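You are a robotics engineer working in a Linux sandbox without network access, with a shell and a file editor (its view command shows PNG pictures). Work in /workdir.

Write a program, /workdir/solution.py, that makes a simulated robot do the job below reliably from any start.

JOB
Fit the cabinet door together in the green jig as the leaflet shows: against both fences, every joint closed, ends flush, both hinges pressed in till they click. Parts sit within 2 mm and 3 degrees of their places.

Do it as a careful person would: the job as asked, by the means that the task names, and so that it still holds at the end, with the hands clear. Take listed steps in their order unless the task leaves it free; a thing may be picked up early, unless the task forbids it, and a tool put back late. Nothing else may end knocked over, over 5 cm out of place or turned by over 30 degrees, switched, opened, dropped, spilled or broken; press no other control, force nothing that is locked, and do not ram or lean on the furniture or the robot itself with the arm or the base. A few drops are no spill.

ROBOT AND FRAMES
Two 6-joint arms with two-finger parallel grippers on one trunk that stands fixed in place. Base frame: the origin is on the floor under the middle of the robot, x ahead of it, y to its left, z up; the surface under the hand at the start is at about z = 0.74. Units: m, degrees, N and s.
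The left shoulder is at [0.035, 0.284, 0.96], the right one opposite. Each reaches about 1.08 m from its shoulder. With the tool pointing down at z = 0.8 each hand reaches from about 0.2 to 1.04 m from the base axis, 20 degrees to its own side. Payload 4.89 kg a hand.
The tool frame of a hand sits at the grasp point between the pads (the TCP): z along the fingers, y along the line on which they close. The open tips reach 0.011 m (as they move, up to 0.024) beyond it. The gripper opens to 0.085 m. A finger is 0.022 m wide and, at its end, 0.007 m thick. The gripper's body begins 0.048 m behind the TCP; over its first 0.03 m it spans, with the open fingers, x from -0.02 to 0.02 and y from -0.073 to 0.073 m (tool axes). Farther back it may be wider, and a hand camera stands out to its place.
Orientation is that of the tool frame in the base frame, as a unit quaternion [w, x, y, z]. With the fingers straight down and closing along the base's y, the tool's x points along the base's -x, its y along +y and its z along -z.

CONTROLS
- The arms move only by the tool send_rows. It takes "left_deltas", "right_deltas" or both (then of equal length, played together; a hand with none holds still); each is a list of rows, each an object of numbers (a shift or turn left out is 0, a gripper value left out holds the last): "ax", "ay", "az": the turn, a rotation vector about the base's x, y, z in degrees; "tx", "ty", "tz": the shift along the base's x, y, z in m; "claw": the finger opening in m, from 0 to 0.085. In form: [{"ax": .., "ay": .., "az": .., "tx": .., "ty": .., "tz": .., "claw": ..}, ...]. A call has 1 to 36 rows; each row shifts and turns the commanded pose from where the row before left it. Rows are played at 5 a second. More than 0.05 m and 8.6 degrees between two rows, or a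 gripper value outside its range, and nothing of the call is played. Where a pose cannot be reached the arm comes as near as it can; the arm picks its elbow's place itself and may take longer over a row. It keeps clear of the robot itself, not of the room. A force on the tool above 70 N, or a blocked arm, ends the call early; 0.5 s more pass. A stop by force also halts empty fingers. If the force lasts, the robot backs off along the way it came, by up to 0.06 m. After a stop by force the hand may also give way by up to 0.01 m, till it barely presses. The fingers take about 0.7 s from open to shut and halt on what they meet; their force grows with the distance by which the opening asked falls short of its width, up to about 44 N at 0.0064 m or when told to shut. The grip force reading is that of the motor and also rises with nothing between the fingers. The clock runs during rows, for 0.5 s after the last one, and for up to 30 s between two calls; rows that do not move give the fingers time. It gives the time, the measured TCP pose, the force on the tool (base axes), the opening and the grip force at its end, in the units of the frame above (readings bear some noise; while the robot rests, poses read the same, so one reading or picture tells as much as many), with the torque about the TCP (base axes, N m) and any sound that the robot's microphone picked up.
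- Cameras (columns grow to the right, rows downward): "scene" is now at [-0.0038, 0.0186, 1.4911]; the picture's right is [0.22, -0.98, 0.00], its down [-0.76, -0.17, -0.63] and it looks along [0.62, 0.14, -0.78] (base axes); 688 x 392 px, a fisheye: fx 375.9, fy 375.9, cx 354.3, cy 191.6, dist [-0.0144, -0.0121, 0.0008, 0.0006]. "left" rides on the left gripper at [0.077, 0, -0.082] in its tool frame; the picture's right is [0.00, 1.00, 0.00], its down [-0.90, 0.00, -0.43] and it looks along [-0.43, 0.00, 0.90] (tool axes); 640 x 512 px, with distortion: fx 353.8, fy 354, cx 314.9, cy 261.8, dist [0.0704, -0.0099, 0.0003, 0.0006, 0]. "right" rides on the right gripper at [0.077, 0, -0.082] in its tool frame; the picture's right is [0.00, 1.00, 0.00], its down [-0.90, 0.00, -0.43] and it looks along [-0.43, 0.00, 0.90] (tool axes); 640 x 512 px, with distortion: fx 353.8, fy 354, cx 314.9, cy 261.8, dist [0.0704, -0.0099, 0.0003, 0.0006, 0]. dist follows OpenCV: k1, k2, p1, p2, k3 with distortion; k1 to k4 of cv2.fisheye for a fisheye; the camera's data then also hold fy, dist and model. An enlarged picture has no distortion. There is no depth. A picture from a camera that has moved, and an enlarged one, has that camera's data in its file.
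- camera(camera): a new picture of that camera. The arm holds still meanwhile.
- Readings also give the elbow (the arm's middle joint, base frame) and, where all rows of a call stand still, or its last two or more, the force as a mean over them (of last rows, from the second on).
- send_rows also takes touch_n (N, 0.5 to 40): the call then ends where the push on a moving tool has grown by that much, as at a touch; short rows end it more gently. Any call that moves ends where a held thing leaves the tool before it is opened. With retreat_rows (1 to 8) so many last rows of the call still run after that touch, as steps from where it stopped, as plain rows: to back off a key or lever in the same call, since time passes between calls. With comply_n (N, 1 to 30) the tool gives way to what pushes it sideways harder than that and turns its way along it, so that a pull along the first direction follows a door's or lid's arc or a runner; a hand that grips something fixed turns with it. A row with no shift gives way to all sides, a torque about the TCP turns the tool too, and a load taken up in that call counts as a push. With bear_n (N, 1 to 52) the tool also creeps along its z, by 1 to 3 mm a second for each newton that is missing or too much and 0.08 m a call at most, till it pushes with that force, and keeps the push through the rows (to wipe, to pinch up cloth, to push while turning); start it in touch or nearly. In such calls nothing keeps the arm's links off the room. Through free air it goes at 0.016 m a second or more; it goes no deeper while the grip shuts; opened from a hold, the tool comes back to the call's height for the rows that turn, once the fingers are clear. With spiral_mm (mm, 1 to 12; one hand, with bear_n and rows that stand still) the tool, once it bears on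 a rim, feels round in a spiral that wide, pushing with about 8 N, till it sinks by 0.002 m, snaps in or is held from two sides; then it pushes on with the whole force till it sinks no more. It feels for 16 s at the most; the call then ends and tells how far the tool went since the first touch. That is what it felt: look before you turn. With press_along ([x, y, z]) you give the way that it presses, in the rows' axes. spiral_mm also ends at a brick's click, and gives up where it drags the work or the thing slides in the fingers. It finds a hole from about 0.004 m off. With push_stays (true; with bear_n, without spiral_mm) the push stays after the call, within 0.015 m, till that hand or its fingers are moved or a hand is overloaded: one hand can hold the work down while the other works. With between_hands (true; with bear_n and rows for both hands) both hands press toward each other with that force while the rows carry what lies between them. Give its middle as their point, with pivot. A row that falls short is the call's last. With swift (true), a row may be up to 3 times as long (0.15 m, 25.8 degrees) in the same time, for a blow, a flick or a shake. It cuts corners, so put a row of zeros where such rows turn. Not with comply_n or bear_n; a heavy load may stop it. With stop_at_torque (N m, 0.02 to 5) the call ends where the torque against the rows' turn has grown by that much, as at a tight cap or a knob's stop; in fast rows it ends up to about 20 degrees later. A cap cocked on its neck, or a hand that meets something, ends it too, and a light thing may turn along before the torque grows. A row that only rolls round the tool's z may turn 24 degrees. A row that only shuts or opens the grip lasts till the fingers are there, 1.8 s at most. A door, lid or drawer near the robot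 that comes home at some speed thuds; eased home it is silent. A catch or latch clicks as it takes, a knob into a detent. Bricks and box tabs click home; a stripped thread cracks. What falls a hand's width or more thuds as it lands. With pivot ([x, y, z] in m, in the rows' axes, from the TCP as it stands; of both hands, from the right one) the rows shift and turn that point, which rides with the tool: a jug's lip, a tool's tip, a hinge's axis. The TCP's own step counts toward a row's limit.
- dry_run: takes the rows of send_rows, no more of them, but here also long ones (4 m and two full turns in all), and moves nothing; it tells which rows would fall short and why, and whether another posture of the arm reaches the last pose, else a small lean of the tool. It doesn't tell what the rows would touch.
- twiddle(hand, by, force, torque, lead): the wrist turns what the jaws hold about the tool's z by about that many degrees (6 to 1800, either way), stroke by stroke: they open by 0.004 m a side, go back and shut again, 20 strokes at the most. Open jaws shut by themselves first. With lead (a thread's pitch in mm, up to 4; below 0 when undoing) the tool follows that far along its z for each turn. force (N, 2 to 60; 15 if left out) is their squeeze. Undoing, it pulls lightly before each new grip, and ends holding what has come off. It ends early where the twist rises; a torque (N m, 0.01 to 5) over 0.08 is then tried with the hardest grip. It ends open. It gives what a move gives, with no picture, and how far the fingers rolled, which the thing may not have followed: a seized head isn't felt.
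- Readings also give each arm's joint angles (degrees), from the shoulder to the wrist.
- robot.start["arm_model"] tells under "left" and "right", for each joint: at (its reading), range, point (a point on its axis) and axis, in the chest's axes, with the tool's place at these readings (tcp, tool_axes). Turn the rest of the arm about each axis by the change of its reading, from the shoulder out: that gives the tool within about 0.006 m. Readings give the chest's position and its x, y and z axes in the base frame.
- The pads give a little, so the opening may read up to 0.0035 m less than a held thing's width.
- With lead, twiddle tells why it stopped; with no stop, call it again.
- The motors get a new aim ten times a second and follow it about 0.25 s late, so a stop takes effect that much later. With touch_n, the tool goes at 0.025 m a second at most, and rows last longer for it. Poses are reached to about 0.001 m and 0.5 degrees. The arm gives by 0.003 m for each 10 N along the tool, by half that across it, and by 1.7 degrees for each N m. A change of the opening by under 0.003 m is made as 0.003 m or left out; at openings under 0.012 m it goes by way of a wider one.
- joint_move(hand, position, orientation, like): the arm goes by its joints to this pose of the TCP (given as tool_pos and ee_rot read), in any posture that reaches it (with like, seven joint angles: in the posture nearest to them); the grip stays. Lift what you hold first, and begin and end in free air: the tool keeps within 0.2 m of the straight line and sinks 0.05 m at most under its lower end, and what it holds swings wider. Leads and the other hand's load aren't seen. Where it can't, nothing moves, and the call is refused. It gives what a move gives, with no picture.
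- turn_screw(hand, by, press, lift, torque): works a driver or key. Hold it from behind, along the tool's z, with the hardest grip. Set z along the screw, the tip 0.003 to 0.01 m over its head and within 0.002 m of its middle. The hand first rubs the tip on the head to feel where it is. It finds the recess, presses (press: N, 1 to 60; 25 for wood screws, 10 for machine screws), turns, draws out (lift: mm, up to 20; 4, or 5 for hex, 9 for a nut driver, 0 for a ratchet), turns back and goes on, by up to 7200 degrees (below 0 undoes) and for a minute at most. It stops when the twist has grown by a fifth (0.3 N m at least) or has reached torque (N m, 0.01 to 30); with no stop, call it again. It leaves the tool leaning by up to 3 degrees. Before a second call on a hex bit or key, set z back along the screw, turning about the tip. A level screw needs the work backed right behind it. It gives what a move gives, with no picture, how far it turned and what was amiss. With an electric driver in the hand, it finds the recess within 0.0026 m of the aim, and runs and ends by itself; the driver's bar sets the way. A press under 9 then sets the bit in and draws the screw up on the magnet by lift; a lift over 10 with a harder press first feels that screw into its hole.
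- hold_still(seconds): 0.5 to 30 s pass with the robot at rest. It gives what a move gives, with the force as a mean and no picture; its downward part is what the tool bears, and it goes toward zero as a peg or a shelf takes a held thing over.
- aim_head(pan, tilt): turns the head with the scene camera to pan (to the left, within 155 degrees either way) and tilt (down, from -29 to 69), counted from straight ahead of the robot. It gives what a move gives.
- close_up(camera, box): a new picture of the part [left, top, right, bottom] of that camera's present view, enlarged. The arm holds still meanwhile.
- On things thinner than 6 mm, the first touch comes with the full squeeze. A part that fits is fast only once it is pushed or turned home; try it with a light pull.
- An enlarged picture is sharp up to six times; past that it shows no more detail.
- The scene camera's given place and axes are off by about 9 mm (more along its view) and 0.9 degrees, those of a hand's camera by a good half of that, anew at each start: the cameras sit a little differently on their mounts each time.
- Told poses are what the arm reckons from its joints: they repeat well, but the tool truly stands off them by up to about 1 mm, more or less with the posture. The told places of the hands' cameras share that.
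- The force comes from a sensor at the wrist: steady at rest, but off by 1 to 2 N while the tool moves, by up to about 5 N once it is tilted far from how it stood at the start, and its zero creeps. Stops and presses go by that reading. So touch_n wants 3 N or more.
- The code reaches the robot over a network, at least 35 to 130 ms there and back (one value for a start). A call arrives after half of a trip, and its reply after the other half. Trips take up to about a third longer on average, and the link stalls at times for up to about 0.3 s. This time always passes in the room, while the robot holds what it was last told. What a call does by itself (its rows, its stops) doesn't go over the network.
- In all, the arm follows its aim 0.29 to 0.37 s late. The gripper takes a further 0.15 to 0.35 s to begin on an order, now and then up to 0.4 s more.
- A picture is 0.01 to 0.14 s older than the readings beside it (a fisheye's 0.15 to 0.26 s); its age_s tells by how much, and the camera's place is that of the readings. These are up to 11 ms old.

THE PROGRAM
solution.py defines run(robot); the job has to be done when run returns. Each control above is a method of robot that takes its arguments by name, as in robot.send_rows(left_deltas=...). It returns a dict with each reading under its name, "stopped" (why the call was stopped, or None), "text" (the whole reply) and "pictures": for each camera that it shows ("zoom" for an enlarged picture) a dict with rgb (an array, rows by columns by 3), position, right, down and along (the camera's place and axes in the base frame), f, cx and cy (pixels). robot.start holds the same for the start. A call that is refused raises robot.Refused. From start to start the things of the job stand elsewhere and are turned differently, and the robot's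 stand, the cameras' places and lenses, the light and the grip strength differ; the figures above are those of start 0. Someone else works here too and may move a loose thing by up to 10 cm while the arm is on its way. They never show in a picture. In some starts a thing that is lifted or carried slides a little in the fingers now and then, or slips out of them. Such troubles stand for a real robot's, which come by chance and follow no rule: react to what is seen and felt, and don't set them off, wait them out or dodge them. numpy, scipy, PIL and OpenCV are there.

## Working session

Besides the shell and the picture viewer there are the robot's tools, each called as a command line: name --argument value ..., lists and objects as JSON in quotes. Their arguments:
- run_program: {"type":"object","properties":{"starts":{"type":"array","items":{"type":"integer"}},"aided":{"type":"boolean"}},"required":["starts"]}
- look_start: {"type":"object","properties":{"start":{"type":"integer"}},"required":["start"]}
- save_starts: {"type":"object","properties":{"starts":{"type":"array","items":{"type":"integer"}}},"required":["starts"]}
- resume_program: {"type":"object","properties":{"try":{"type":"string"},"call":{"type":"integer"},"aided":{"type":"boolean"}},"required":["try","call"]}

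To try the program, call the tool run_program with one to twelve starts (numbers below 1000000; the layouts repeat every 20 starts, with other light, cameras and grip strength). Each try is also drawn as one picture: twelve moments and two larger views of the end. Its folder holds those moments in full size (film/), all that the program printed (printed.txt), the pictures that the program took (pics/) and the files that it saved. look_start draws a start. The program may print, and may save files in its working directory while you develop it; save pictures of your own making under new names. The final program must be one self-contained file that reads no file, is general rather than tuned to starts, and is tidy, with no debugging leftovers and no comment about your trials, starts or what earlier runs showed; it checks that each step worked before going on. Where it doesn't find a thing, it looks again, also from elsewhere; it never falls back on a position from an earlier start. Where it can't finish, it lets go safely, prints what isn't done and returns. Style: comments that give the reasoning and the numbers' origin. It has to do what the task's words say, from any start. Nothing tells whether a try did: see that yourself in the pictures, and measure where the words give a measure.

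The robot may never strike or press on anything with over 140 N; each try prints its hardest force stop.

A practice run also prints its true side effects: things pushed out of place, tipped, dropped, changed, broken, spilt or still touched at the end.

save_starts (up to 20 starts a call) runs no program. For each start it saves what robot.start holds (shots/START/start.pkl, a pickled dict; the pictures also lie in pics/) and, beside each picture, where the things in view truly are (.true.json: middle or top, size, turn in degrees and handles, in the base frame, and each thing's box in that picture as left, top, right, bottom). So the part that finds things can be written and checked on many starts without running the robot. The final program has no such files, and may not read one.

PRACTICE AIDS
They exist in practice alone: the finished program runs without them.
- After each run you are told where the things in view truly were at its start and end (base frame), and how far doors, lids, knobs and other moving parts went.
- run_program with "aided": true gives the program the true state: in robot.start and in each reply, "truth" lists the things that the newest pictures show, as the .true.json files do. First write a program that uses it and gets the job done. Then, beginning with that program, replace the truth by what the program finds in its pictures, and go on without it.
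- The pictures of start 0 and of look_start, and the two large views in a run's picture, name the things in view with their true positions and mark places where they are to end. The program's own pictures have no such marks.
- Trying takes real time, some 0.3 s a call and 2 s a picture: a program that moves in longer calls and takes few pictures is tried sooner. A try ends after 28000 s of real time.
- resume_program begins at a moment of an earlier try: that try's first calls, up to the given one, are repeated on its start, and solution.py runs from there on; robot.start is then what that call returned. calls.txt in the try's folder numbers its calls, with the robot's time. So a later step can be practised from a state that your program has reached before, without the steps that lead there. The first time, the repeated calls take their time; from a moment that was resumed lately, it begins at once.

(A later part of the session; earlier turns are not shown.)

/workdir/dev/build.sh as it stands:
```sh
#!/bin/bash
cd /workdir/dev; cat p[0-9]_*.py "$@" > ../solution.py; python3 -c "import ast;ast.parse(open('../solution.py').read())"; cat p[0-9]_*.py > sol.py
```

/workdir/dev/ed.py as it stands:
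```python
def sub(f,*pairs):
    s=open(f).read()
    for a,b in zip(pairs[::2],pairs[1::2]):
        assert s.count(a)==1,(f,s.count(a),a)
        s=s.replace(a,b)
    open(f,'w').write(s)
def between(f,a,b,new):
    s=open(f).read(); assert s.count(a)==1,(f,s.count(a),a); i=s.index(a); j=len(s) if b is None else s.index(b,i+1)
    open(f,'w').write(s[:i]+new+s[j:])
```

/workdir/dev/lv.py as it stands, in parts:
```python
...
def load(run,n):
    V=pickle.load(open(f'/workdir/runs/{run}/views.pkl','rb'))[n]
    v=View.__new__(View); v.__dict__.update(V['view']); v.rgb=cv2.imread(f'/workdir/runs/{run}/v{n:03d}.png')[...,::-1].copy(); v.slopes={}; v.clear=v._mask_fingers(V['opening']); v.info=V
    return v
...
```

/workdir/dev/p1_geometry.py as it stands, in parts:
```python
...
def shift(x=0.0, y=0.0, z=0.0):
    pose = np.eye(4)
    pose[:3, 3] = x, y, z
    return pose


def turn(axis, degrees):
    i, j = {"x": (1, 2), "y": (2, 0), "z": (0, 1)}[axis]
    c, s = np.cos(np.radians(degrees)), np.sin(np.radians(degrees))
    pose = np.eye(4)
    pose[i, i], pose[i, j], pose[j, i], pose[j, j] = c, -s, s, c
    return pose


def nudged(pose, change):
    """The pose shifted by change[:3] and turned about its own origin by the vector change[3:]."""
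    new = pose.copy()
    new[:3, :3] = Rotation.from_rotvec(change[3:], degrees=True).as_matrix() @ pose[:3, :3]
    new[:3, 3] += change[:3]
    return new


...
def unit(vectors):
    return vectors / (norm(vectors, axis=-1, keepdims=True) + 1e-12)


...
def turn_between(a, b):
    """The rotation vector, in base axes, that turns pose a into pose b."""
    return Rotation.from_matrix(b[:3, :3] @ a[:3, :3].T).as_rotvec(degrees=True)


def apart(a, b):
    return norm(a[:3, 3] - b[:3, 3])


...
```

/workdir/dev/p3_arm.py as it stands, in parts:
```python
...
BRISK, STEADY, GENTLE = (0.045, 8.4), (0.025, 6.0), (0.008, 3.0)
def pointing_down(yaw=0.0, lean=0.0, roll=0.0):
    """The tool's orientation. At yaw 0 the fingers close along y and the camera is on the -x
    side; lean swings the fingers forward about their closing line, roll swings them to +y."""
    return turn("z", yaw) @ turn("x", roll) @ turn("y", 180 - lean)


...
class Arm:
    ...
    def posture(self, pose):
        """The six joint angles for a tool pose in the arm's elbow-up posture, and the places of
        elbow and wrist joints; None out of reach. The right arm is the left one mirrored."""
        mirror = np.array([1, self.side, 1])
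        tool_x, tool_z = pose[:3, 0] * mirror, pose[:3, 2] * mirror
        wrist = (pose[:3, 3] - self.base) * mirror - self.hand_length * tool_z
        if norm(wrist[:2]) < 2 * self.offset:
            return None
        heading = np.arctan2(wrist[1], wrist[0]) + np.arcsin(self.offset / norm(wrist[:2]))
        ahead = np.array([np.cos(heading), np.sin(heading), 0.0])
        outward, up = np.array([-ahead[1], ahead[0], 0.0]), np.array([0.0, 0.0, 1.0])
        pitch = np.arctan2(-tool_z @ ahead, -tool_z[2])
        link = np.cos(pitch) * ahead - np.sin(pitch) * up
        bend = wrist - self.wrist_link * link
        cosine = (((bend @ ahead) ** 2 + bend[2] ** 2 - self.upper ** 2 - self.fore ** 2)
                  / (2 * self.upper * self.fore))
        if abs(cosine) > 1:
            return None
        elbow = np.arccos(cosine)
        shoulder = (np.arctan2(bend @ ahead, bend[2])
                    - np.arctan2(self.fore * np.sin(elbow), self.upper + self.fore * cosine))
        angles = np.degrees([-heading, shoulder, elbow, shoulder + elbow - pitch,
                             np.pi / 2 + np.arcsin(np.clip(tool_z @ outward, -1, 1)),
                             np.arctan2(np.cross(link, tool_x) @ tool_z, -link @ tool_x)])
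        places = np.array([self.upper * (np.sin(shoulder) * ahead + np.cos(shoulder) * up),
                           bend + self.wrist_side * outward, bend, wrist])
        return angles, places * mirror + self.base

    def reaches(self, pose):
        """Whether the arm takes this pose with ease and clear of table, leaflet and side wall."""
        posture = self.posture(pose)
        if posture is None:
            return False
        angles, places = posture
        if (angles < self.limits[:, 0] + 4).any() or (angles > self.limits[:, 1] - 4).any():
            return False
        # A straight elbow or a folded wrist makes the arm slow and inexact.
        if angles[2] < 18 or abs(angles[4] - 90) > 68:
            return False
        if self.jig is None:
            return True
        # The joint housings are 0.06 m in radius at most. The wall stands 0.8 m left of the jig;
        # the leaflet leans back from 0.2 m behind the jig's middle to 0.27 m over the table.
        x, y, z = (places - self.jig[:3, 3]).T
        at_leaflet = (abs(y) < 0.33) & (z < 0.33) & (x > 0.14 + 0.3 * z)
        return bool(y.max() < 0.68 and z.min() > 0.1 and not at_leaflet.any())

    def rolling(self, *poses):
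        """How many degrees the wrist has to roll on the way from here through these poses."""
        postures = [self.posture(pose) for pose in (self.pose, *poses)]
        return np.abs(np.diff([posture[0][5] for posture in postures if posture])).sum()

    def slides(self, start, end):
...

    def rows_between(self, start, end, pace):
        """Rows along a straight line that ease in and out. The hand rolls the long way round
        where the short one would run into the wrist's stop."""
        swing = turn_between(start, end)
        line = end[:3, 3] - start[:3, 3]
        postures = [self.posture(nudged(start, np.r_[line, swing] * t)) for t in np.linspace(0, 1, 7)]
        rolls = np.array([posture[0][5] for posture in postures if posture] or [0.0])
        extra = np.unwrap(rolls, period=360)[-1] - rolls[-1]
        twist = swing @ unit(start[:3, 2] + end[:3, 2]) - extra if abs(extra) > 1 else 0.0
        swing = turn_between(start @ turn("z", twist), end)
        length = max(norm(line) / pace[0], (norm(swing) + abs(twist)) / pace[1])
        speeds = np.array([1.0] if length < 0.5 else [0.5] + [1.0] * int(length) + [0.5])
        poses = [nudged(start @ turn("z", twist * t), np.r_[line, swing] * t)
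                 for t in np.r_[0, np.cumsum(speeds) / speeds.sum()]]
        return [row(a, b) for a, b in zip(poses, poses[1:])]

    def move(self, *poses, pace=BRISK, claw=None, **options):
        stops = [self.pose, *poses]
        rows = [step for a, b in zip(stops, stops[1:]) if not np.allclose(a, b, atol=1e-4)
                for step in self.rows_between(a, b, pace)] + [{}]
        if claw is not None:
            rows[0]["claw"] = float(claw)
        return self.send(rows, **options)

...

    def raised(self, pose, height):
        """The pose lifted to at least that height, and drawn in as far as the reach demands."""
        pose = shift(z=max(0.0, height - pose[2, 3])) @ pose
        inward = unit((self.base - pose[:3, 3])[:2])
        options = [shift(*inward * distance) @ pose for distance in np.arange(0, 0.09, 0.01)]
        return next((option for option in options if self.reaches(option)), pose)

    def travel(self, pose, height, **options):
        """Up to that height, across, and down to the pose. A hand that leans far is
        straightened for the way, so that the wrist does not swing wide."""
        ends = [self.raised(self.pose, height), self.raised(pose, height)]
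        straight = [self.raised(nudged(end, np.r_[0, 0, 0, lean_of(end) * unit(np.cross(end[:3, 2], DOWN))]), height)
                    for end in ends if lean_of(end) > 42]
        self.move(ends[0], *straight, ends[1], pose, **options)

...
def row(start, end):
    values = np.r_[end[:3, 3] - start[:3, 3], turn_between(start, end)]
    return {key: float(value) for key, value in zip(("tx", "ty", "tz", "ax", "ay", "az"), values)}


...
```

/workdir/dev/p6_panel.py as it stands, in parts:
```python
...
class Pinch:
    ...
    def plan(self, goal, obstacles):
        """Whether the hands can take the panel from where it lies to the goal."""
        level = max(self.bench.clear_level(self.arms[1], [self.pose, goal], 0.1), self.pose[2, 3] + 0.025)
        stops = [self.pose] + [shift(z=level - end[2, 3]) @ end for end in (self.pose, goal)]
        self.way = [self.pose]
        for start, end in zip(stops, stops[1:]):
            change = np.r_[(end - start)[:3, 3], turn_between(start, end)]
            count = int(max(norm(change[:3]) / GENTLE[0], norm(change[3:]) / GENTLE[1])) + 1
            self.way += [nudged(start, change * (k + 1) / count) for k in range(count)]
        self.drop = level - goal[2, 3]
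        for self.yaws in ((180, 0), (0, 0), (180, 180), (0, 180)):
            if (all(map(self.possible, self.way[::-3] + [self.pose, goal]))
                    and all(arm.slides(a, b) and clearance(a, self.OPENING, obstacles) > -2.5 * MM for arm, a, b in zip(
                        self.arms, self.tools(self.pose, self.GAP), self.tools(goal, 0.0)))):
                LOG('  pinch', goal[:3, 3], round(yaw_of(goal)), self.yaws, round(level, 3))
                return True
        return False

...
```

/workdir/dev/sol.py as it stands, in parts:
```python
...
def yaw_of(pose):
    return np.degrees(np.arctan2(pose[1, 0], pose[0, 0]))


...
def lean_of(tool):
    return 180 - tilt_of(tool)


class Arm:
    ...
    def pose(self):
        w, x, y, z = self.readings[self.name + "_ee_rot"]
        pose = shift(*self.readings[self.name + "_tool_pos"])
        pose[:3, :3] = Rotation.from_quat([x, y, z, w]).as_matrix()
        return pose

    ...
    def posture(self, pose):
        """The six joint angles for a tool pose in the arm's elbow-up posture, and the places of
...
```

View /workdir/runs/018_start0/film.png

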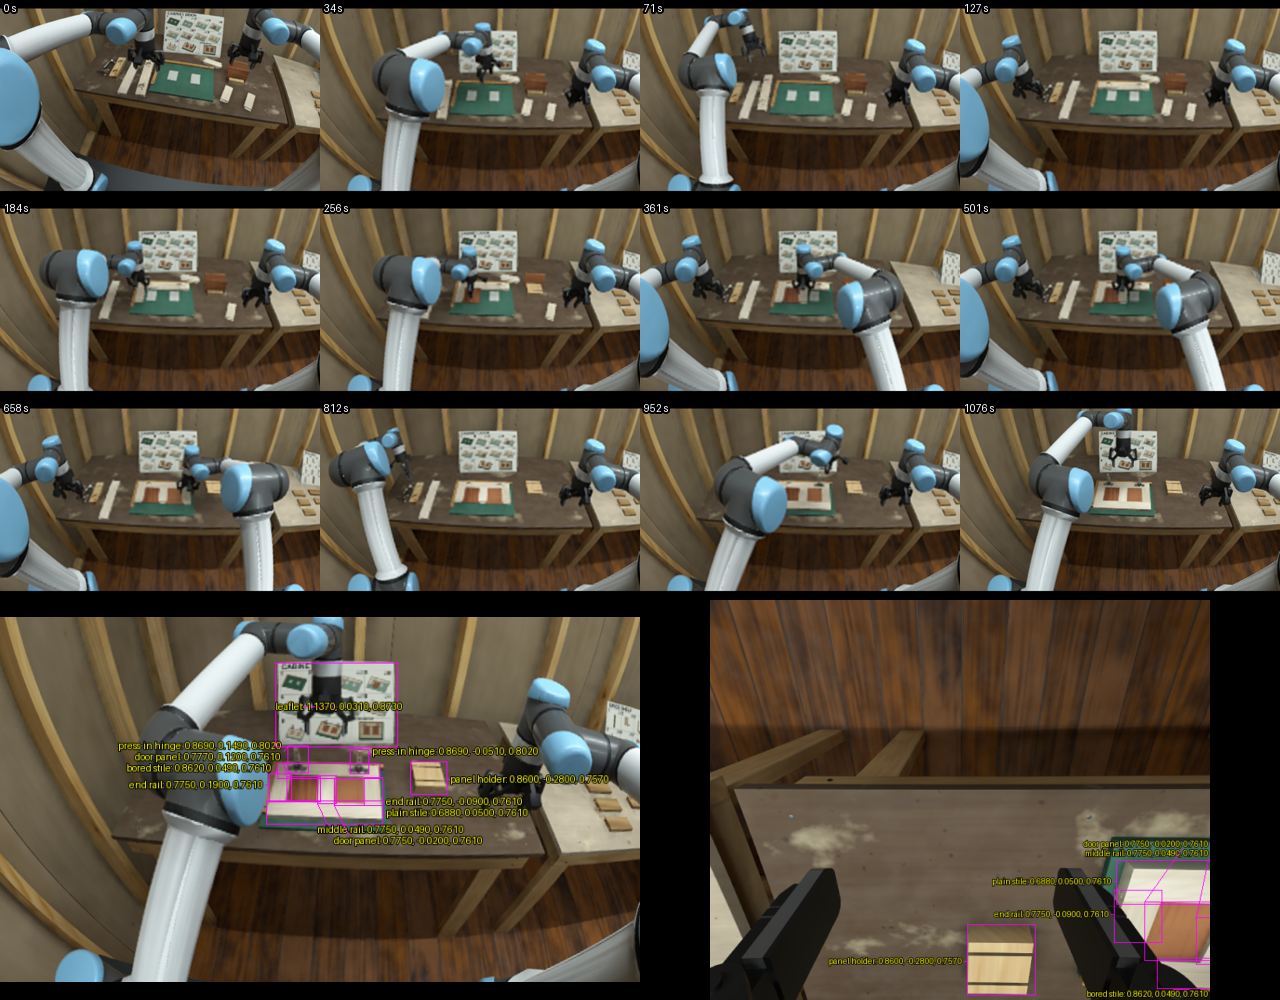

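```bash
cd /workdir; cut -c1-170 runs/018_start0/log.txt | sed -n '151,400p' | grep -v -E "took|confirm|grooves|bores"
```

```text
[313 521s]   sideways 0.1 [-0.2 -0.8  2.7]
[314 522s]   ahead -1.2 -0.9 [-13.7  -0.9   5.8]
[317 526s] -- middle rail
[320 531s] middle rail right miss [ 0.31 -0.97  0.  ] 0.09
[320 531s] -- second panel
[324 536s]   rack 0.64 [0.65 0.18 0.12 0.06]
[324 536s] second panel right miss [ 121.99 -260.07   42.6 ] -69.26 at [ 895.79 -281.36  800.97] yaw -89.8 tilt 90.0 err [ 0.79 -1.36 -0.03] true yaw 125.0 tilt 90
[324 536s]   plan 0 0.106 0 0 0
[326 540s]   last look [-1.08 -0.3  -0.  ] 0.63
[333 554s] at [760.93 -26.95 823.48] yaw 0.3 tilt 125.2 err [ 0.93 -0.95  0.48] true yaw -90.0 tilt 125
[334 557s]   down [-0.61 -0.08 -1.01] 0.006 [ 0.5 -0.3 -0.3]
[337 566s] -- second panel
[340 570s]   on pad 0.97
[340 570s] second panel right miss [-12.11 -14.49   0.  ] 0.24 at [763.82 -36.24 761.37] yaw 0.4 tilt 0.0 err [ 0.82 -1.24  0.37] true yaw -90.0 tilt 180
[346 582s]   dragged [ 0.61 -0.29  0.06] [-1.  -0.1  3.8]
[347 583s] -- second panel
[350 587s]   on pad 0.98
[350 587s] second panel right miss [-1.17 -0.48  0.  ] 0.06 at [774.71 -22.19 761.37] yaw 0.3 tilt 0.0 err [11.71 12.81  0.37] true yaw -90.0 tilt 180
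[355 595s]   dragged [-0.08  0.21  0.06] [-2.1  0.2  4.1]
[356 597s] -- second panel
[359 600s]   on pad 0.98
[359 600s] second panel right miss [-0.56 -0.12  0.  ] 0.12 at [775.31 -21.83 761.37] yaw 0.3 tilt 0.0 err [ 0.31 -1.83  0.37] true yaw -90.0 tilt 180
[359 600s] -- second end rail
[363 606s]   inspect [ 671.44 -361.6   739.97] 159.5 0.81
[363 606s] second end rail right miss [-105.65 -269.52  -12.  ] 20.75
[363 606s]   plan 0 0.002 False
[365 609s]   last look [-0.16 -0.53  0.  ] 0.85
[367 614s]   level 0.046
[369 618s] at [ 689.82 -104.56  782.87] yaw -179.7 tilt 0.4 err [ 0.82 -0.56 -0.13] true yaw 90.0 tilt 0
[372 624s]   down [ 0.62  0.78 -0.1 ]
[374 626s] -- second end rail
[377 630s] second end rail right miss [-85.84 -13.32  -0.  ] 0.32
[385 642s]   sideways 0.6 [-0.4 -0.8  2. ]
[386 648s]   ahead -1.2 0.5 [ 0.4 -0.3  0.8]
[388 651s] -- second end rail
[391 655s] second end rail right miss [-0.65 -2.06  0.  ] 0.04
[399 667s]   sideways 0.4 [-1.1 -1.5  4.3]
[400 668s]   ahead -1.2 -0.3 [-15.3  -1.2   5.6]
[403 672s] -- second end rail
[406 676s] second end rail right miss [-0.26 -1.07  0.  ] 0.01
[414 687s]   sideways 0.9 [-0.3 -0.9  2.6]
[415 688s]   ahead -1.1 -0.0 [-15.8  -3.    5.9]
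[418 692s] -- second end rail
[421 696s] second end rail right miss [-0.34 -1.95 -0.  ] 0.08
[429 708s]   sideways 0.7 [-0.9 -1.1  3.5]
[430 709s]   ahead -0.6 0.8 [-17.1  -3.3   5.8]
[433 713s] -- second end rail
[436 717s] second end rail right miss [-0.12 -2.34 -0.  ] 0.11
[444 729s]   sideways 0.4 [-0.3 -1.7  3.6]
[445 730s]   ahead -0.9 -0.2 [-15.6  -1.2   5.2]
[448 733s] -- second end rail
[451 738s] second end rail right miss [-0.16 -1.15  0.  ] 0.07
[459 749s]   sideways 0.5 [-0.1 -0.9  3.2]
[460 750s]   ahead -1.0 -0.0 [-15.6  -2.3   5.7]
[463 754s] -- second end rail
[466 758s] second end rail right miss [-0.27 -1.47 -0.  ] 0.08
[472 767s]   sideways 0.8 [ 0.3 -1.7  4.1]
[473 768s]   ahead -0.8 0.4 [-15.8  -1.2   5.9]
[476 772s] -- second end rail
[479 776s] second end rail right miss [-0.31 -1.78 -0.  ] 0.07
[487 788s]   sideways -0.0 [-0.8 -1.   3.6]
[488 789s]   ahead -0.9 -1.0 [-15.6  -0.1   5.3]
[491 793s] -- second end rail
[494 797s] second end rail right miss [-0.4  -0.34  0.  ] 0.0
[494 797s] -- plain stile
[499 805s]   inspect [742.07 380.16 740.17] -179.5 0.87
[503 812s]   bands [0.1  2.29]
[503 812s] plain stile left miss [ 54.5  331.04 -12.  ] 90.34
[503 812s]   plan 0 0.002 False
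[505 816s]   last look [0.   0.41 0.  ] 0.93
[509 823s]   level 0.046
[511 830s] at [664.02  37.62 783.37] yaw 90.3 tilt 0.2 err [-0.98  0.62  0.37] true yaw -90.0 tilt 0
[513 834s]   down [ 0.11 -0.14  0.  ]
[515 838s] -- plain stile
[518 841s] plain stile left miss [-22.58 -12.45   0.  ] 0.1
[526 854s]   sideways -1.5 [-0.3 -2.6  2.6]
[527 856s]   ahead -0.2 -1.5 [-1.5 -0.6  0.4]
[529 859s] -- plain stile
[532 863s] plain stile left miss [-0.06 -0.98  0.  ] 0.03
[532 863s] -- first hinge
[534 867s]   holder 0.89 glints [0.84 0.56 0.75 0.72 0.56 0.75]
[538 872s]   inspect [0.72 0.56 0.46 0.42 0.41] [110, 107, 109, 91, 91]
[542 878s]   inspect [0.75 0.5  0.5  0.47 0.39] [111, 111, 110, 111, 91]
[542 878s] first hinge at [814.21 573.66 750.28] yaw -118.2 tilt 109.9 err [ 1.21 -0.34  1.28] true yaw -118.0 tilt 110
[542 878s]   plan 0 45 65 -180
[544 884s]   last look 0.74
[550 902s]   down [-0.15  0.24 -1.02]
[552 905s] -- first hinge
[557 916s]   inspect [0.72 0.34 0.28 0.29 0.27] [1, 1, 1, 2, 1]
[557 916s] first hinge at [735.15 316.66 782.83] yaw -178.8 tilt 0.6 err [ 1.15 -1.34  0.83] true yaw -179.0 tilt 0
[559 919s]   last look 0.74
[566 931s]   in hand [ 0.88 -0.89 -0.15] 0.66 bore [ 0.72 -1.57  0.  ] at [891.7  -50.55 845.81] yaw -89.5 tilt 0.2 err [0.7  0.45 1.81] true yaw -90.0 tilt 0
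[568 936s]   down [-0.08 -0.08  3.06] [-0.6  0.4 -0.6]
[575 946s] KEY heard snap
[575 946s]   pressed [  0.32  -0.34 -12.37] [-7.9  5.5 27.6] snap
[576 947s] STOPPED stopped in row 4 (left hand): the held thing left the tool; the commanded pose is now the measured one
[577 949s] -- first hinge
[582 957s]   inspect [0.69 0.34 0.31 0.32 0.28] [0, 2, 2, 2, 0]
[582 957s] first hinge at [870.35 -51.37 802.43] yaw -89.8 tilt 0.5 err [ 1.35 -0.37  0.43] true yaw -90.0 tilt 0
[582 957s] -- second hinge
[584 961s]   holder 0.9 glints [0.73 0.56 0.75]
[588 966s]   inspect [0.74 0.42 0.59 0.37 0.33] [111, 94, 111, 91, 110]
[588 966s] second hinge at [733.72 585.4  750.91] yaw 178.3 tilt 111.0 err [ 0.72 -0.6   1.91] true yaw 179.0 tilt 110
[588 966s]   plan 110 1 0 -90
[590 971s]   last look 0.68
[597 987s]   down [ 0.25 -0.38  3.84]
[599 990s] -- second hinge
[604 997s]   inspect [0.65 0.39 0.37 0.39 0.35] [110, 110, 110, 112, 111]
[604 997s] second hinge at [735.16 318.04 750.48] yaw -89.9 tilt 109.6 err [1.16 0.04 1.48] true yaw -90.0 tilt 110
[604 997s]   plan 0 50 60 -45
[606 1002s]   last look 0.74
[611 1018s]   down [ 0.19 -0.37 -1.13]
[613 1022s] -- second hinge
[618 1030s]   inspect [0.66 0.37 0.35 0.33 0.32] [1, 1, 2, 3, 2]
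[618 1030s] second hinge at [735.89 318.62 783.22] yaw -45.5 tilt 1.1 err [ 0.89 -0.38  1.22] true yaw -45.0 tilt 0
[620 1033s]   last look 0.63
[627 1045s]   in hand [ 0.07 -0.28  0.78] 0.75 bore [ 0.58 -0.87  0.  ] at [891.64 149.04 845.9 ] yaw -89.9 tilt 0.2 err [0.64 0.04 1.9 ] true yaw -90.0 tilt 1
[631 1051s]   down [0.09 0.52 4.29] [-0.1  0.   0.8]
[639 1063s] KEY heard snap
[639 1063s]   pressed [ -0.    -1.05 -12.47] [-10.7   1.5  37.3] snap
[640 1064s] STOPPED stopped in row 4 (left hand): the held thing left the tool; the commanded pose is now the measured one
[641 1066s] -- second hinge
[646 1073s]   inspect [0.69 0.3  0.31 0.31 0.29] [1, 2, 1, 2, 1]
[646 1073s] second hinge at [870.47 148.11 802.63] yaw -89.3 tilt 0.8 err [ 1.47 -0.89  0.63] true yaw -90.0 tilt 0
[648 1076s] -- second hinge
```

```bash
cd /workdir; cut -c1-190 runs/018_start14/log.txt | grep -v -E "took|confirm|grooves|bores" | awk '/-- plain stile/{f=1} f' | head -70
```

```text
[383 624s] -- plain stile
[388 632s]   inspect [738.76 434.19 740.47] 178.9 0.97
[392 640s]   bands [0.06 2.  ]
[392 640s] plain stile left miss [101.98 384.61 -12.  ] 88.6
[392 640s]   plan 0 -1.0 False
[394 644s]   last look [0.11 2.91 0.  ] 0.14
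[394 644s] TROUBLE the plain stile is no longer where it was
[396 647s] -- plain stile
[403 656s]   inspect [767.91 356.88 740.47] -2.2 0.97
[407 663s]   bands [2.27 0.09]
[407 663s] plain stile left miss [130.69 307.14 -12.  ] 87.49
[407 663s]   plan 0 0.002 False
[409 666s]   last look [0.01 0.07 0.  ] 0.98
[413 673s]   level 0.046
[415 680s] at [614.73  36.58 783.47] yaw 90.3 tilt 0.4 err [ 0.73 -1.42  0.47] true yaw -90.0 tilt 0
[418 686s]   down [ 1.23 -0.18  0.2 ]
[420 688s] -- plain stile
[423 692s] plain stile left miss [-22.61 -11.25   0.  ] 0.14
[429 702s]   sideways -1.2 [-1.7 -4.7  2.8]
[430 704s]   ahead -0.2 -1.4 [-15.3  -4.4   4.1]
[433 708s] -- plain stile
[436 712s] plain stile left miss [-0.01  0.66  0.  ] 0.02
[436 712s] -- first hinge
[438 716s]   holder 0.87 glints [0.68 0.55 0.75 0.85 0.55 0.75]
[442 722s]   inspect [0.68 0.52 0.43 0.37 0.37] [0, 1, 2, 1, 1]
[446 729s]   inspect [0.7  0.45 0.39 0.42 0.37] [93, 108, 91, 93, 91]
[446 729s] first hinge at [690.97 549.55 794.1 ] yaw -17.1 tilt 0.4 err [0.97 0.55 2.1 ] true yaw -17.0 tilt 0
[448 736s]   last look 0.64
[453 746s]   in hand [ 0.39 -0.2  -0.18] 0.72 bore [ 0.05 -0.96  0.  ] at [842.07 -49.8  846.41] yaw -89.3 tilt 0.1 err [ -11.93 -602.8    87.41] true yaw -52.0 tilt 92
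[457 752s]   down [ 0.04 -0.15 10.48] [-0.6 -0.6 -0.2]
[458 770s] KEY the left tool went since the first touch [-0.0037, -0.0012, -0.0003]
[458 770s]   spiral [-3.86 -1.25  2.68] [-0.6 -3.7  7.2]
[464 780s] KEY heard snap
[464 780s]   pressed [  0.8    1.84 -11.97] [-3.5  0.  22.5] snap
[465 781s] STOPPED stopped in row 4 (left hand): the held thing left the tool; the commanded pose is now the measured one
[466 783s] -- first hinge
[471 790s]   inspect [0.71 0.32 0.29 0.28 0.34] [0, 2, 1, 1, 2]
[471 790s] first hinge at [816.46 -52.18 802.5 ] yaw -90.2 tilt 0.5 err [ 1.46 -0.18  0.5 ] true yaw -90.0 tilt 0
[473 793s]   last look 0.69
[480 804s]   in hand [ 3.7  -0.61 -1.74] 0.64 bore [-2.32 -0.73 -0.  ] at [843.14 -50.48 847.29] yaw -89.7 tilt 0.4 err [1.14 0.52 2.29] true yaw -89.0 tilt 4
[484 810s]   down [ 0.01  0.13 12.93] [-0.2  0.9 -2.3]
[485 822s] KEY the left tool went since the first touch [0.0048, -0.0098, -0.0018]
[485 822s]   spiral [ 4.81 -9.47 11.33] [1.3 1.5 2.7]
[487 826s]   down [-0.41 -0.83 17.06]
[489 829s] TROUBLE the first hinge did not enter its bore
[491 832s] -- first hinge
[496 839s]   inspect [0.46 0.45 0.37 0.36 0.39] [3, 2, 1, 1, 2]
[498 842s]   holder 0.49 glints [0.69 0.33 0.75 0.7  0.54 0.75 0.79 0.2  0.75 0.46 0.27 0.75 0.46 0.14 0.75 0.64 0.22 0.75 0.55 0.23 0.75]
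[502 847s]   inspect [0.69 0.44 0.37 0.4  0.36] [4, 88, 90, 2, 108]
[506 854s]   inspect [0.38 0.35 0.32 0.32 0.31] [89, 89, 90, 90, 92]
[510 861s]   inspect [0.37 0.4  0.35 0.35 0.34] [94, 87, 107, 108, 108]
[510 861s] first hinge at [688.41 320.44 794.98] yaw -90.5 tilt 3.9 err [ 1.41  0.44 -0.02] true yaw -90.0 tilt 5
[512 867s]   last look 0.71
[519 879s]   in hand [-0.06 -0.58  0.43] 0.73 bore [ 1.94 -1.21  0.  ] at [843.23 -50.43 846.09] yaw -89.4 tilt 0.2 err [1.23 0.57 0.09] true yaw -89.0 tilt 0
[523 885s]   down [ 0.01  0.02 13.19] [-1.4  0.9 -0.3]
[524 902s] KEY the left tool went since the first touch [0.0024, -0.0075, -0.0002]
[524 902s]   spiral [ 2.21 -7.58 12.89] [-0.8  3.4  6.3]
[526 907s]   down [-0.01 -1.23 13.56]
[528 910s] TROUBLE the first hinge did not enter its bore
[530 913s] -- first hinge
[535 920s]   inspect [0.48 0.43 0.36 0.34 0.36] [3, 2, 1, 1, 2]
[537 923s]   holder 0.49 glints [0.68 0.33 0.75 0.7  0.54 0.75 0.79 0.2  0.75 0.46 0.27 0.75 0.46 0.14 0.75 0.64 0.22 0.75 0.55 0.23 0.75]
[541 928s]   inspect [0.71 0.41 0.44 0.38 0.38] [4, 2, 90, 108, 1]
[545 935s]   inspect [0.33 0.34 0.32 0.31 0.29] [90, 90, 91, 88, 90]
[549 942s]   inspect [0.39 0.37 0.34 0.33 0.35] [109, 87, 108, 108, 88]
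[549 942s] first hinge at [686.43 320.2  795.17] yaw -90.3 tilt 4.2 err [1.43 0.2  0.17] true yaw -90.0 tilt 5
[551 948s]   last look 0.73
[556 958s]   in hand [ 0.04 -0.48  0.73] 0.73 bore [-0.66 -0.59 -0.  ] at [843.79 -49.48 846.47] yaw -89.7 tilt 0.5 err [1.79 0.52 0.47] true yaw -90.0 tilt 0
[560 963s]   down [-0.09 -0.01 13.29] [-0.6  0.6 -0.9]
[561 972s] KEY the left tool went since the first touch [0.0012, -0.0086, -0.0001]
```

```bash
cd /workdir; for d in runs/01[0-9]_*; do [ -f $d/log.txt ] && head -2 $d/log.txt | grep -E "\] (left|right) \[" | sed "s|^|$d |"; done; grep -E "KEY|TROUBLE|plan|miss" runs/018_start9/log.txt | cut -c1-250 | head -60
```

```text
runs/011_start1 [26 49s] left [724.59 101.16 751.77] 0.06 [-0.75  5.67 -3.82]
runs/011_start1 [26 49s] right [724.44 100.54 752.37] 0.06 [-0.41 -2.24 -4.44]
runs/014_start5 [26 49s] left [724.11  50.44 752.27] 0.23 [ 1.93  4.39 -6.55]
runs/014_start5 [26 49s] right [724.27  50.47 752.37] 0.0 [ 0.48  1.52 -0.99]
runs/017_start10 [26 51s] left [724.97 149.3  752.07] 0.04 [-4.17  3.93  0.24]
runs/017_start10 [26 51s] right [724.56 149.05 752.07] 0.08 [ 1.73 -8.69  6.83]
runs/017_start4 [26 48s] left [625.03 150.01 752.27] -0.11 [ 3.61  2.51 -1.06]
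runs/017_start4 [26 48s] right [625.02 149.67 751.67] -0.03 [2.82 1.48 0.7 ]
runs/017_start9 [26 47s] left [825.44 100.6  752.17] -0.08 [ 3.4  -1.56  1.89]
runs/017_start9 [26 47s] right [826.13 100.31 752.47] 0.21 [3.89 1.   3.63]
runs/018_start0 [26 48s] left [775.62  49.23 752.17] 0.18 [-1.11  4.62 12.98]
runs/018_start0 [26 48s] right [775.63  48.29 751.97] 0.2 [ 3.05 -1.36  5.82]
runs/018_start14 [26 47s] left [725.96  49.5  752.47] 0.32 [-3.74  0.74 -3.73]
runs/018_start14 [26 47s] right [725.49  49.35 751.87] 0.08 [ -4.47  -4.54 -16.54]
runs/018_start9 [26 46s] left [825.48 100.53 752.17] 0.26 [ 2.7  -1.51  2.33]
runs/018_start9 [26 46s] right [826.16 100.38 752.47] 0.1 [4.22 1.15 3.79]
[31 55s] bored stile left miss [-74.02 233.62 -12.  ] 91.02
[31 55s]   plan 0 0.002 False
[47 85s] bored stile left miss [-11.62 -10.11   0.  ] 0.44
[61 109s] bored stile left miss [0.19 0.27 0.  ] 0.03
[71 125s] first end rail right miss [ -26.83 -458.96  -12.  ] 68.59
[71 125s]   plan 30 0.002 False
[87 164s] first end rail left miss [-26.24 -12.27   0.3 ] 0.51
[102 187s] first end rail left miss [0.82 0.64 0.  ] 0.0
[108 196s] first panel right miss [ 111.27 -414.72   42.6 ] -65.57 at [ 941.02 -243.88  801.47] yaw -84.9 tilt 90.0 err [2.02 1.12 0.47] true yaw 0.0 tilt 90
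[108 196s]   plan 10 0.106 0 -10 0
[124 234s] first panel left miss [-9.38 -9.37  0.3 ] 0.83 at [815.83 161.12 761.87] yaw 1.1 tilt 0.0 err [0.83 1.12 0.87] true yaw -89.0 tilt 180
[134 250s] first panel left miss [-0.31  0.01  0.  ] 0.6 at [824.85 170.54 761.57] yaw 0.9 tilt 0.0 err [-0.15  0.54  0.57] true yaw -89.0 tilt 180
[140 260s] middle rail right miss [-183.92 -219.84  -12.  ] 86.21
[140 260s]   plan 0 0.002 False
[156 288s] middle rail right miss [-84.87 -11.56  -0.  ] 0.17
[170 315s] middle rail left miss [-0.08 -0.84  0.3 ] 0.03
[176 325s] second panel right miss [ 186.62 -268.71   42.6 ] -65.63 at [1010.38 -238.26  801.47] yaw -85.0 tilt 90.0 err [1.38 0.74 0.47] true yaw 178.0 tilt 90
[176 325s]   plan 16 0.106 0 0 0
[190 358s] second panel left miss [-11.75  -7.63   0.  ] -0.98 at [814.09  22.85 761.57] yaw -0.7 tilt 0.0 err [0.09 0.85 0.57] true yaw -91.0 tilt 180
[200 373s] second panel left miss [-0.81 -0.14  0.  ] -0.73 at [825.    30.39 761.57] yaw -0.5 tilt 0.0 err [-0.    0.39  0.57] true yaw -91.0 tilt 180
[209 386s] second panel left miss [-0.07 -0.07 -0.  ] -0.66 at [825.73  30.47 761.57] yaw -0.4 tilt 0.0 err [0.73 1.47 0.57] true yaw -91.0 tilt 180
[219 400s] second panel left miss [-0.19 -0.24  0.  ] -0.62 at [825.62  30.29 761.57] yaw -0.4 tilt 0.0 err [0.62 1.29 0.57] true yaw -91.0 tilt 180
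[229 414s] second panel left miss [-0.18 -0.43  0.  ] -0.63 at [825.63  30.1  761.57] yaw -0.4 tilt 0.0 err [0.63 1.1  0.57] true yaw -91.0 tilt 180
[239 428s] second panel left miss [-0.19 -0.27  0.  ] -0.65 at [825.62  30.26 761.57] yaw -0.4 tilt 0.0 err [0.62 1.26 0.57] true yaw -91.0 tilt 180
[249 442s] second panel left miss [ 0.12 -0.28  0.  ] -0.62 at [825.93  30.25 761.57] yaw -0.4 tilt 0.0 err [0.93 1.25 0.57] true yaw -91.0 tilt 180
[258 455s] second panel left miss [ 0.15 -0.26  0.  ] -0.63 at [825.95  30.27 761.57] yaw -0.4 tilt 0.0 err [0.95 1.27 0.57] true yaw -91.0 tilt 180
[267 468s] second panel left miss [ 0.11 -0.26  0.  ] -0.63 at [825.91  30.27 761.57] yaw -0.4 tilt 0.0 err [0.91 1.27 0.57] true yaw -91.0 tilt 180
[276 481s] second panel left miss [-0.05  0.12 -0.  ] -0.69 at [825.76  30.65 761.57] yaw -0.4 tilt 0.0 err [0.76 0.65 0.57] true yaw -91.0 tilt 180
[286 495s] second panel left miss [-0.18  0.34 -0.  ] -0.65 at [825.62  30.87 761.57] yaw -0.4 tilt 0.0 err [0.62 0.87 0.57] true yaw -91.0 tilt 180
[298 512s] second panel left miss [ 0.2 -0.5 -0. ] -0.92 at [826.01  30.03 761.57] yaw -0.7 tilt 0.0 err [0.01 1.03 0.57] true yaw -91.0 tilt 180
[309 527s] second panel left miss [ 0.76  0.28 -0.  ] -0.46 at [826.56  30.82 761.57] yaw -0.2 tilt 0.0 err [0.56 0.82 0.57] true yaw -90.0 tilt 180
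[315 537s] second end rail right miss [-115.68 -343.28  -12.  ] 107.3
[315 537s]   plan 0 0.002 False
[331 565s] second end rail right miss [-84.8  -13.55  -0.  ] 0.24
[346 589s] second end rail right miss [ 0.21 -0.02 -0.  ] 0.03
[352 604s] KEY left hand out of reach, approached as far as the arm can row 14 (row 14: joint 6 at its end (1 is at the shoulder); short by 0.001 m and 9.0 degrees)
[352 604s] TROUBLE the left arm fell short of its aim
[353 607s] KEY left hand out of reach, approached as far as the arm can row 10 (row 10: joint 3 at its end (1 is at the shoulder); short by 0.005 m and 8.0 degrees)
[353 607s] TROUBLE the left arm fell short of its aim
[354 609s] KEY left hand out of reach, approached as far as the arm can row 8 (row 8: joint 3 at its end (1 is at the shoulder); short by 0.004 m and 4.0 degrees)
[354 609s] TROUBLE the left arm fell short of its aim
[361 621s] KEY left hand out of reach, approached as far as the arm can row 13 (row 13: joint 6 at its end (1 is at the shoulder); short by 0.003 m and 8.0 degrees)
[361 621s] TROUBLE the left arm fell short of its aim
[366 634s] KEY left hand out of reach, approached as far as the arm can row 14 (row 14: joint 6 at its end (1 is at the shoulder); short by 0.001 m and 9.0 degrees)
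[366 634s] TROUBLE the left arm fell short of its aim
[367 637s] KEY left hand out of reach, approached as far as the arm can row 12 (row 12: joint 3 at its end (1 is at the shoulder); short by 0.005 m and 8.0 degrees)
[367 637s] TROUBLE the left arm fell short of its aim
[374 650s] KEY left hand out of reach, approached as far as the arm can row 10 (row 10: joint 6 at its end (1 is at the shoulder); short by 0.003 m and 8.0 degrees)
[374 650s] TROUBLE the left arm fell short of its aim
[381 664s] KEY left hand out of reach, approached as far as the arm can row 13 (row 13: joint 6 at its end (1 is at the shoulder); short by 0.003 m and 8.0 degrees)
[381 664s] TROUBLE the left arm fell short of its aim
[388 679s] KEY left hand out of reach, approached as far as the arm can row 13 (row 13: joint 6 at its end (1 is at the shoulder); short by 0.003 m and 8.0 degrees)
[388 679s] TROUBLE the left arm fell short of its aim
[395 693s] KEY left hand out of reach, approached as far as the arm can row 10 (row 10: joint 6 at its end (1 is at the shoulder); short by 0.003 m and 8.0 degrees)
[395 693s] TROUBLE the left arm fell short of its aim
[402 707s] KEY left hand out of reach, approached as far as the arm can row 10 (row 10: joint 6 at its end (1 is at the shoulder); short by 0.003 m and 8.0 degrees)
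[402 707s] TROUBLE the left arm fell short of its aim
[407 719s] KEY left hand out of reach, approached as far as the arm can row 14 (row 14: joint 6 at its end (1 is at the shoulder); short by 0.001 m and 9.0 degrees)
[407 719s] TROUBLE the left arm fell short of its aim
[408 722s] KEY left hand out of reach, approached as far as the arm can row 10 (row 10: joint 3 at its end (1 is at the shoulder); short by 0.005 m and 8.0 degrees)
```

```bash
cd /workdir/dev; cat > ls.py <<'E'
import pickle,sol,lv
from lv import *
class Up(pickle.Unpickler):
    def persistent_load(s,p): return None if p=='robot' else getattr(sol,p)
def state(run,n): return Up(open(f'/workdir/runs/{run}/state_{n}.pkl','rb')).load()
E
cat > /tmp/q.py <<'E'
from ls import *
b,steps=state('018_start9',346)
print(b.left.limits, b.right.limits, b.left.readings['left_joint angles'], b.left.posture(b.left.pose)[0])
for n in (352,353,354):
    b,steps=state('018_start9',n)
    print(b.left.readings['left_joint angles'], b.left.posture(b.left.pose)[0], b.left.pose[:3,3], lean_of(b.left.pose))
print(b.right.readings['right_joint angles'], b.right.posture(b.right.pose)[0])
b,steps=state('018_start14',396)
for k,v in b.loose.items(): print(k.name,[(p[:3,3].round(3),round(yaw_of(p))) for s,p in v])
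b,steps=state('018_start0',170)
for k,v in b.loose.items(): print(k.name,[(p[:3,3].round(3),round(yaw_of(p))) for s,p in v])
v=load('018_start9',170); print([ (t['name'],t['centre']) for t in v.info['truth']])
E
PYTHONPATH=. python3 /tmp/q.py
```

```text
Traceback (most recent call last):
  File "/tmp/q.py", line 1, in <module>
    from ls import *
  File "/workdir/dev/ls.py", line 1, in <module>
    import pickle,sol,lv
  File "/workdir/dev/sol.py", line 13, in <module>
    import cv2
ModuleNotFoundError: No module named 'cv2'
```

```bash
cd /workdir/dev; echo $PYTHONPATH; cp /tmp/q.py q.py; python3 q.py
```

```text
[[-170.  170.]
 [ -95.  112.]
 [   2.  164.]
 [ -66.  273.]
 [-170.  170.]
 [-175.  175.]] [[-170.  170.]
 [ -95.  112.]
 [   2.  164.]
 [ -66.  273.]
 [-170.  170.]
 [-175.  175.]] [-27.9, -5.5, 0.0, 116.6, 111.2, 89.8, -27.7] [-27.97  -5.48 116.6  111.27  89.79 -27.63]
[-1.0, 51.7, 0.0, 41.0, 90.1, 112.7, -175.2] [  -0.97   51.69   41.04   90.09  112.66 -175.18] [0.88 0.39 0.98] 22.804407387386107
[-1.9, 67.8, 0.0, 1.7, 52.4, 110.4, -102.6] [  -1.96   68.      1.26   52.21  110.29 -102.66] [0.85 0.4  1.01] 26.26780086271731Traceback (most recent call last):
  File "/workdir/dev/q.py", line 6, in <module>
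    print(b.left.readings['left_joint angles'], b.left.posture(b.left.pose)[0], b.left.pose[:3,3], lean_of(b.left.pose))
                                                ~~~~~~~~~~~~~~~~~~~~~~~~~~~^^^
TypeError: 'NoneType' object is not subscriptable
```

```bash
cd /workdir/dev; cp -r . /tmp/dev_backup_018; cat > q.py <<'E'
from ed import *
f='p3_arm.py'
sub(f,'''        elbow and wrist joints; None out of reach. The right arm is the left one mirrored."""''',
'''        elbow and wrist joints. Out of reach, the elbow comes out straight. The right arm is
        the left one mirrored."""''',
'''        if norm(wrist[:2]) < 2 * self.offset:
            return None
        heading = np.arctan2(wrist[1], wrist[0]) + np.arcsin(self.offset / norm(wrist[:2]))
''','''        heading = np.arctan2(wrist[1], wrist[0]) + np.arcsin(min(self.offset / norm(wrist[:2]), 1))
''',
'''        cosine = (((bend @ ahead) ** 2 + bend[2] ** 2 - self.upper ** 2 - self.fore ** 2)
                  / (2 * self.upper * self.fore))
        if abs(cosine) > 1:
            return None
''','''        cosine = np.clip(((bend @ ahead) ** 2 + bend[2] ** 2 - self.upper ** 2 - self.fore ** 2)
                         / (2 * self.upper * self.fore), -1, 1)
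''',
'''        posture = self.posture(pose)
        if posture is None:
            return False
        angles, places = posture
''','''        angles, places = self.posture(pose)
''',
'''        # A straight elbow or a folded wrist makes the arm slow and inexact.
        if angles[2] < 18 or abs(angles[4] - 90) > 68:
''','''        # A straight elbow, a folded wrist or a wrist over the shoulder makes it slow and inexact.
        if angles[2] < 18 or abs(angles[4] - 90) > 68 or norm((places[3] - self.base)[:2]) < 2 * self.offset:
''',
'''        postures = [self.posture(pose) for pose in (self.pose, *poses)]
        return np.abs(np.diff([posture[0][5] for posture in postures if posture])).sum()
''','''        return np.abs(np.diff([self.posture(pose)[0][5] for pose in (self.pose, *poses)])).sum()
''')
between(f,'    def rows_between(','    def move(','''    def drawn_in(self, pose, bend):
        """The pose, drawn towards the shoulder as far as it takes to bend the elbow by so much."""
        inward = unit((self.base - pose[:3, 3])[:2])
        options = (shift(*inward * distance) @ pose for distance in np.arange(0, 0.16, 0.003))
        return next((option for option in options if self.posture(option)[0][2] > bend), pose)

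    def path(self, start, end, shares):
        """Poses along a straight line. Where the wrist would roll into its stop on the way, it
        rolls evenly from its first angle to its last instead, the long way round if need be."""
        poses = [start] + [self.drawn_in(nudged(start, change(start, end) * t), 10) for t in shares[1:-1]] + [end]
        rolls = np.array([self.posture(pose)[0][5] for pose in poses])
        if np.abs(np.unwrap(rolls, period=360)).max() < self.limits[5, 1] - 2:
            return poses
        surplus = rolls - rolls[0] - shares * (rolls[-1] - rolls[0])
        return [pose @ turn("z", self.side * angle) for pose, angle in zip(poses, surplus)]

    def rows_between(self, start, end, pace):
        """Rows along the path that ease in and out and nowhere exceed the pace."""
        length = duration(start, end, pace)
        for _ in range(4):
            speeds = np.array([1.0] if length < 0.5 else [0.5] + [1.0] * int(length) + [0.5])
            poses = self.path(start, end, np.r_[0, np.cumsum(speeds) / speeds.sum()])
            longest = max(duration(a, b, pace) for a, b in itertools.pairwise(poses))
            if longest <= 1:
                break
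            length = longest * speeds.sum()
        return [row(a, b) for a, b in itertools.pairwise(poses)]

''')
between(f,'    def raised(','    def travel(','''    def raised(self, pose, height):
        """The pose lifted to at least that height, and drawn in as far as the reach demands."""
        return self.drawn_in(shift(z=max(0.0, height - pose[2, 3])) @ pose, 16)

''')
sub(f,'''    values = np.r_[end[:3, 3] - start[:3, 3], turn_between(start, end)]
    return {key: float(value) for key, value in zip(("tx", "ty", "tz", "ax", "ay", "az"), values)}
''','''    return {key: float(value) for key, value in zip(("tx", "ty", "tz", "ax", "ay", "az"), change(start, end))}


def duration(start, end, pace):
    """How many rows a straight move takes."""
    return (norm(change(start, end).reshape(2, 3), axis=1) / pace).max()
''')
sub('p1_geometry.py','''def apart(a, b):''','''def change(a, b):
    """The shift and the turn by which pose a is nudged into pose b."""
    return np.r_[b[:3, 3] - a[:3, 3], turn_between(a, b)]


def apart(a, b):''','''def nudged(pose, change):
    """The pose shifted by change[:3] and turned about its own origin by the vector change[3:]."""
    new = pose.copy()
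    new[:3, :3] = Rotation.from_rotvec(change[3:], degrees=True).as_matrix() @ pose[:3, :3]
    new[:3, 3] += change[:3]
''','''def nudged(pose, by):
    """The pose shifted by by[:3] and turned about its own origin by the vector by[3:]."""
    new = pose.copy()
    new[:3, :3] = Rotation.from_rotvec(by[3:], degrees=True).as_matrix() @ pose[:3, :3]
    new[:3, 3] += by[:3]
''')
sub('p6_panel.py','''            change = np.r_[(end - start)[:3, 3], turn_between(start, end)]
            count = int(max(norm(change[:3]) / GENTLE[0], norm(change[3:]) / GENTLE[1])) + 1
            self.way += [nudged(start, change * (k + 1) / count) for k in range(count)]
''','''            count = int(duration(start, end, GENTLE)) + 1
            self.way += [nudged(start, change(start, end) * (k + 1) / count) for k in range(count)]
''')
E
python3 q.py; ./build.sh d_run.py; cat > q.py <<'E'
from ls import *
import time
b,steps=state('018_start14',396)
for k,v in b.loose.items(): print(k.name,[(p[:3,3].round(3),round(yaw_of(p))) for s,p in v])
b,steps=state('018_start0',170)
for k,v in b.loose.items(): print(k.name,[(p[:3,3].round(3),round(yaw_of(p))) for s,p in v])
v=load('018_start9',170); print([ (t['name'],t['centre']) for t in v.info['truth']])
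b,steps=state('018_start9',346)
rng=np.random.default_rng(0)
for arm in (b.left,b.right):
    P=[]
    while len(P)<300:
        p=shift(rng.uniform(.5,1.05),arm.side*rng.uniform(-.2,.6),rng.uniform(.88,1.1))@pointing_down(rng.uniform(-180,180),rng.uniform(-25,40),rng.uniform(-20,20))
        if arm.reaches(p): P.append(p)
    bad=0; t=time.time(); N=[]
    for a,c in zip(P,P[1:]):
        rows=arm.rows_between(a,c,BRISK); p=a; ok=True; N.append(len(rows))
        for r in rows:
            d=np.array(list(r.values())); p=nudged(p,d); ang=arm.posture(p)[0]
            if norm(d[:3])>.05 or norm(d[3:])>8.6 or (ang<arm.limits[:,0]).any() or (ang>arm.limits[:,1]).any(): ok=False; why=(d,ang)
        assert np.allclose(p,c,atol=1e-6)
        if not ok: bad+=1; print(why)
    print(arm.name,bad,max(N),np.mean(N),(time.time()-t)/300)
E
python3 q.py
```

```text
plain stile [(array([0.74, 0.43, 0.74]), 179), (array([0.75, 0.43, 0.77]), -1)]
panel []
rack [(array([ 0.86, -0.23,  0.74]), 108)]
middle rail [(array([ 0.86, -0.26,  0.77]), 18)]
plain stile [(array([0.74, 0.38, 0.74]), 1)]
panel [(array([ 0.89, -0.28,  0.8 ]), 90)]
rack [(array([ 0.86, -0.28,  0.74]), 90)]
middle rail [(array([ 0.94, -0.14,  0.77]), 76), (array([ 0.86, -0.05,  0.75]), 84)]
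[('bored stile', [0.912, 0.099, 0.761]), ('plain stile', [0.872, 0.442, 0.749]), ('end rail', [0.825, 0.24, 0.761]), ('middle rail', [0.825, 0.099, 0.761]), ('end rail', [0.71, -0.384, 0.749]), ('door panel', [0.825, 0.17, 0.761]), ('door panel', [1.009, -0.239, 0.801]), ('press-in hinge', [0.705, 0.511, 0.749]), ('press-in hinge', [0.842, 0.612, 0.749]), ('leaflet', [1.162, 0.192, 0.873]), ('panel holder', [0.974, -0.242, 0.757]), ('hinge holder', [0.82, 0.53, 0.751])]
left 0 42 18.759197324414714 0.008584315776824952
right 0 45 17.37123745819398 0.008004182974497478
```

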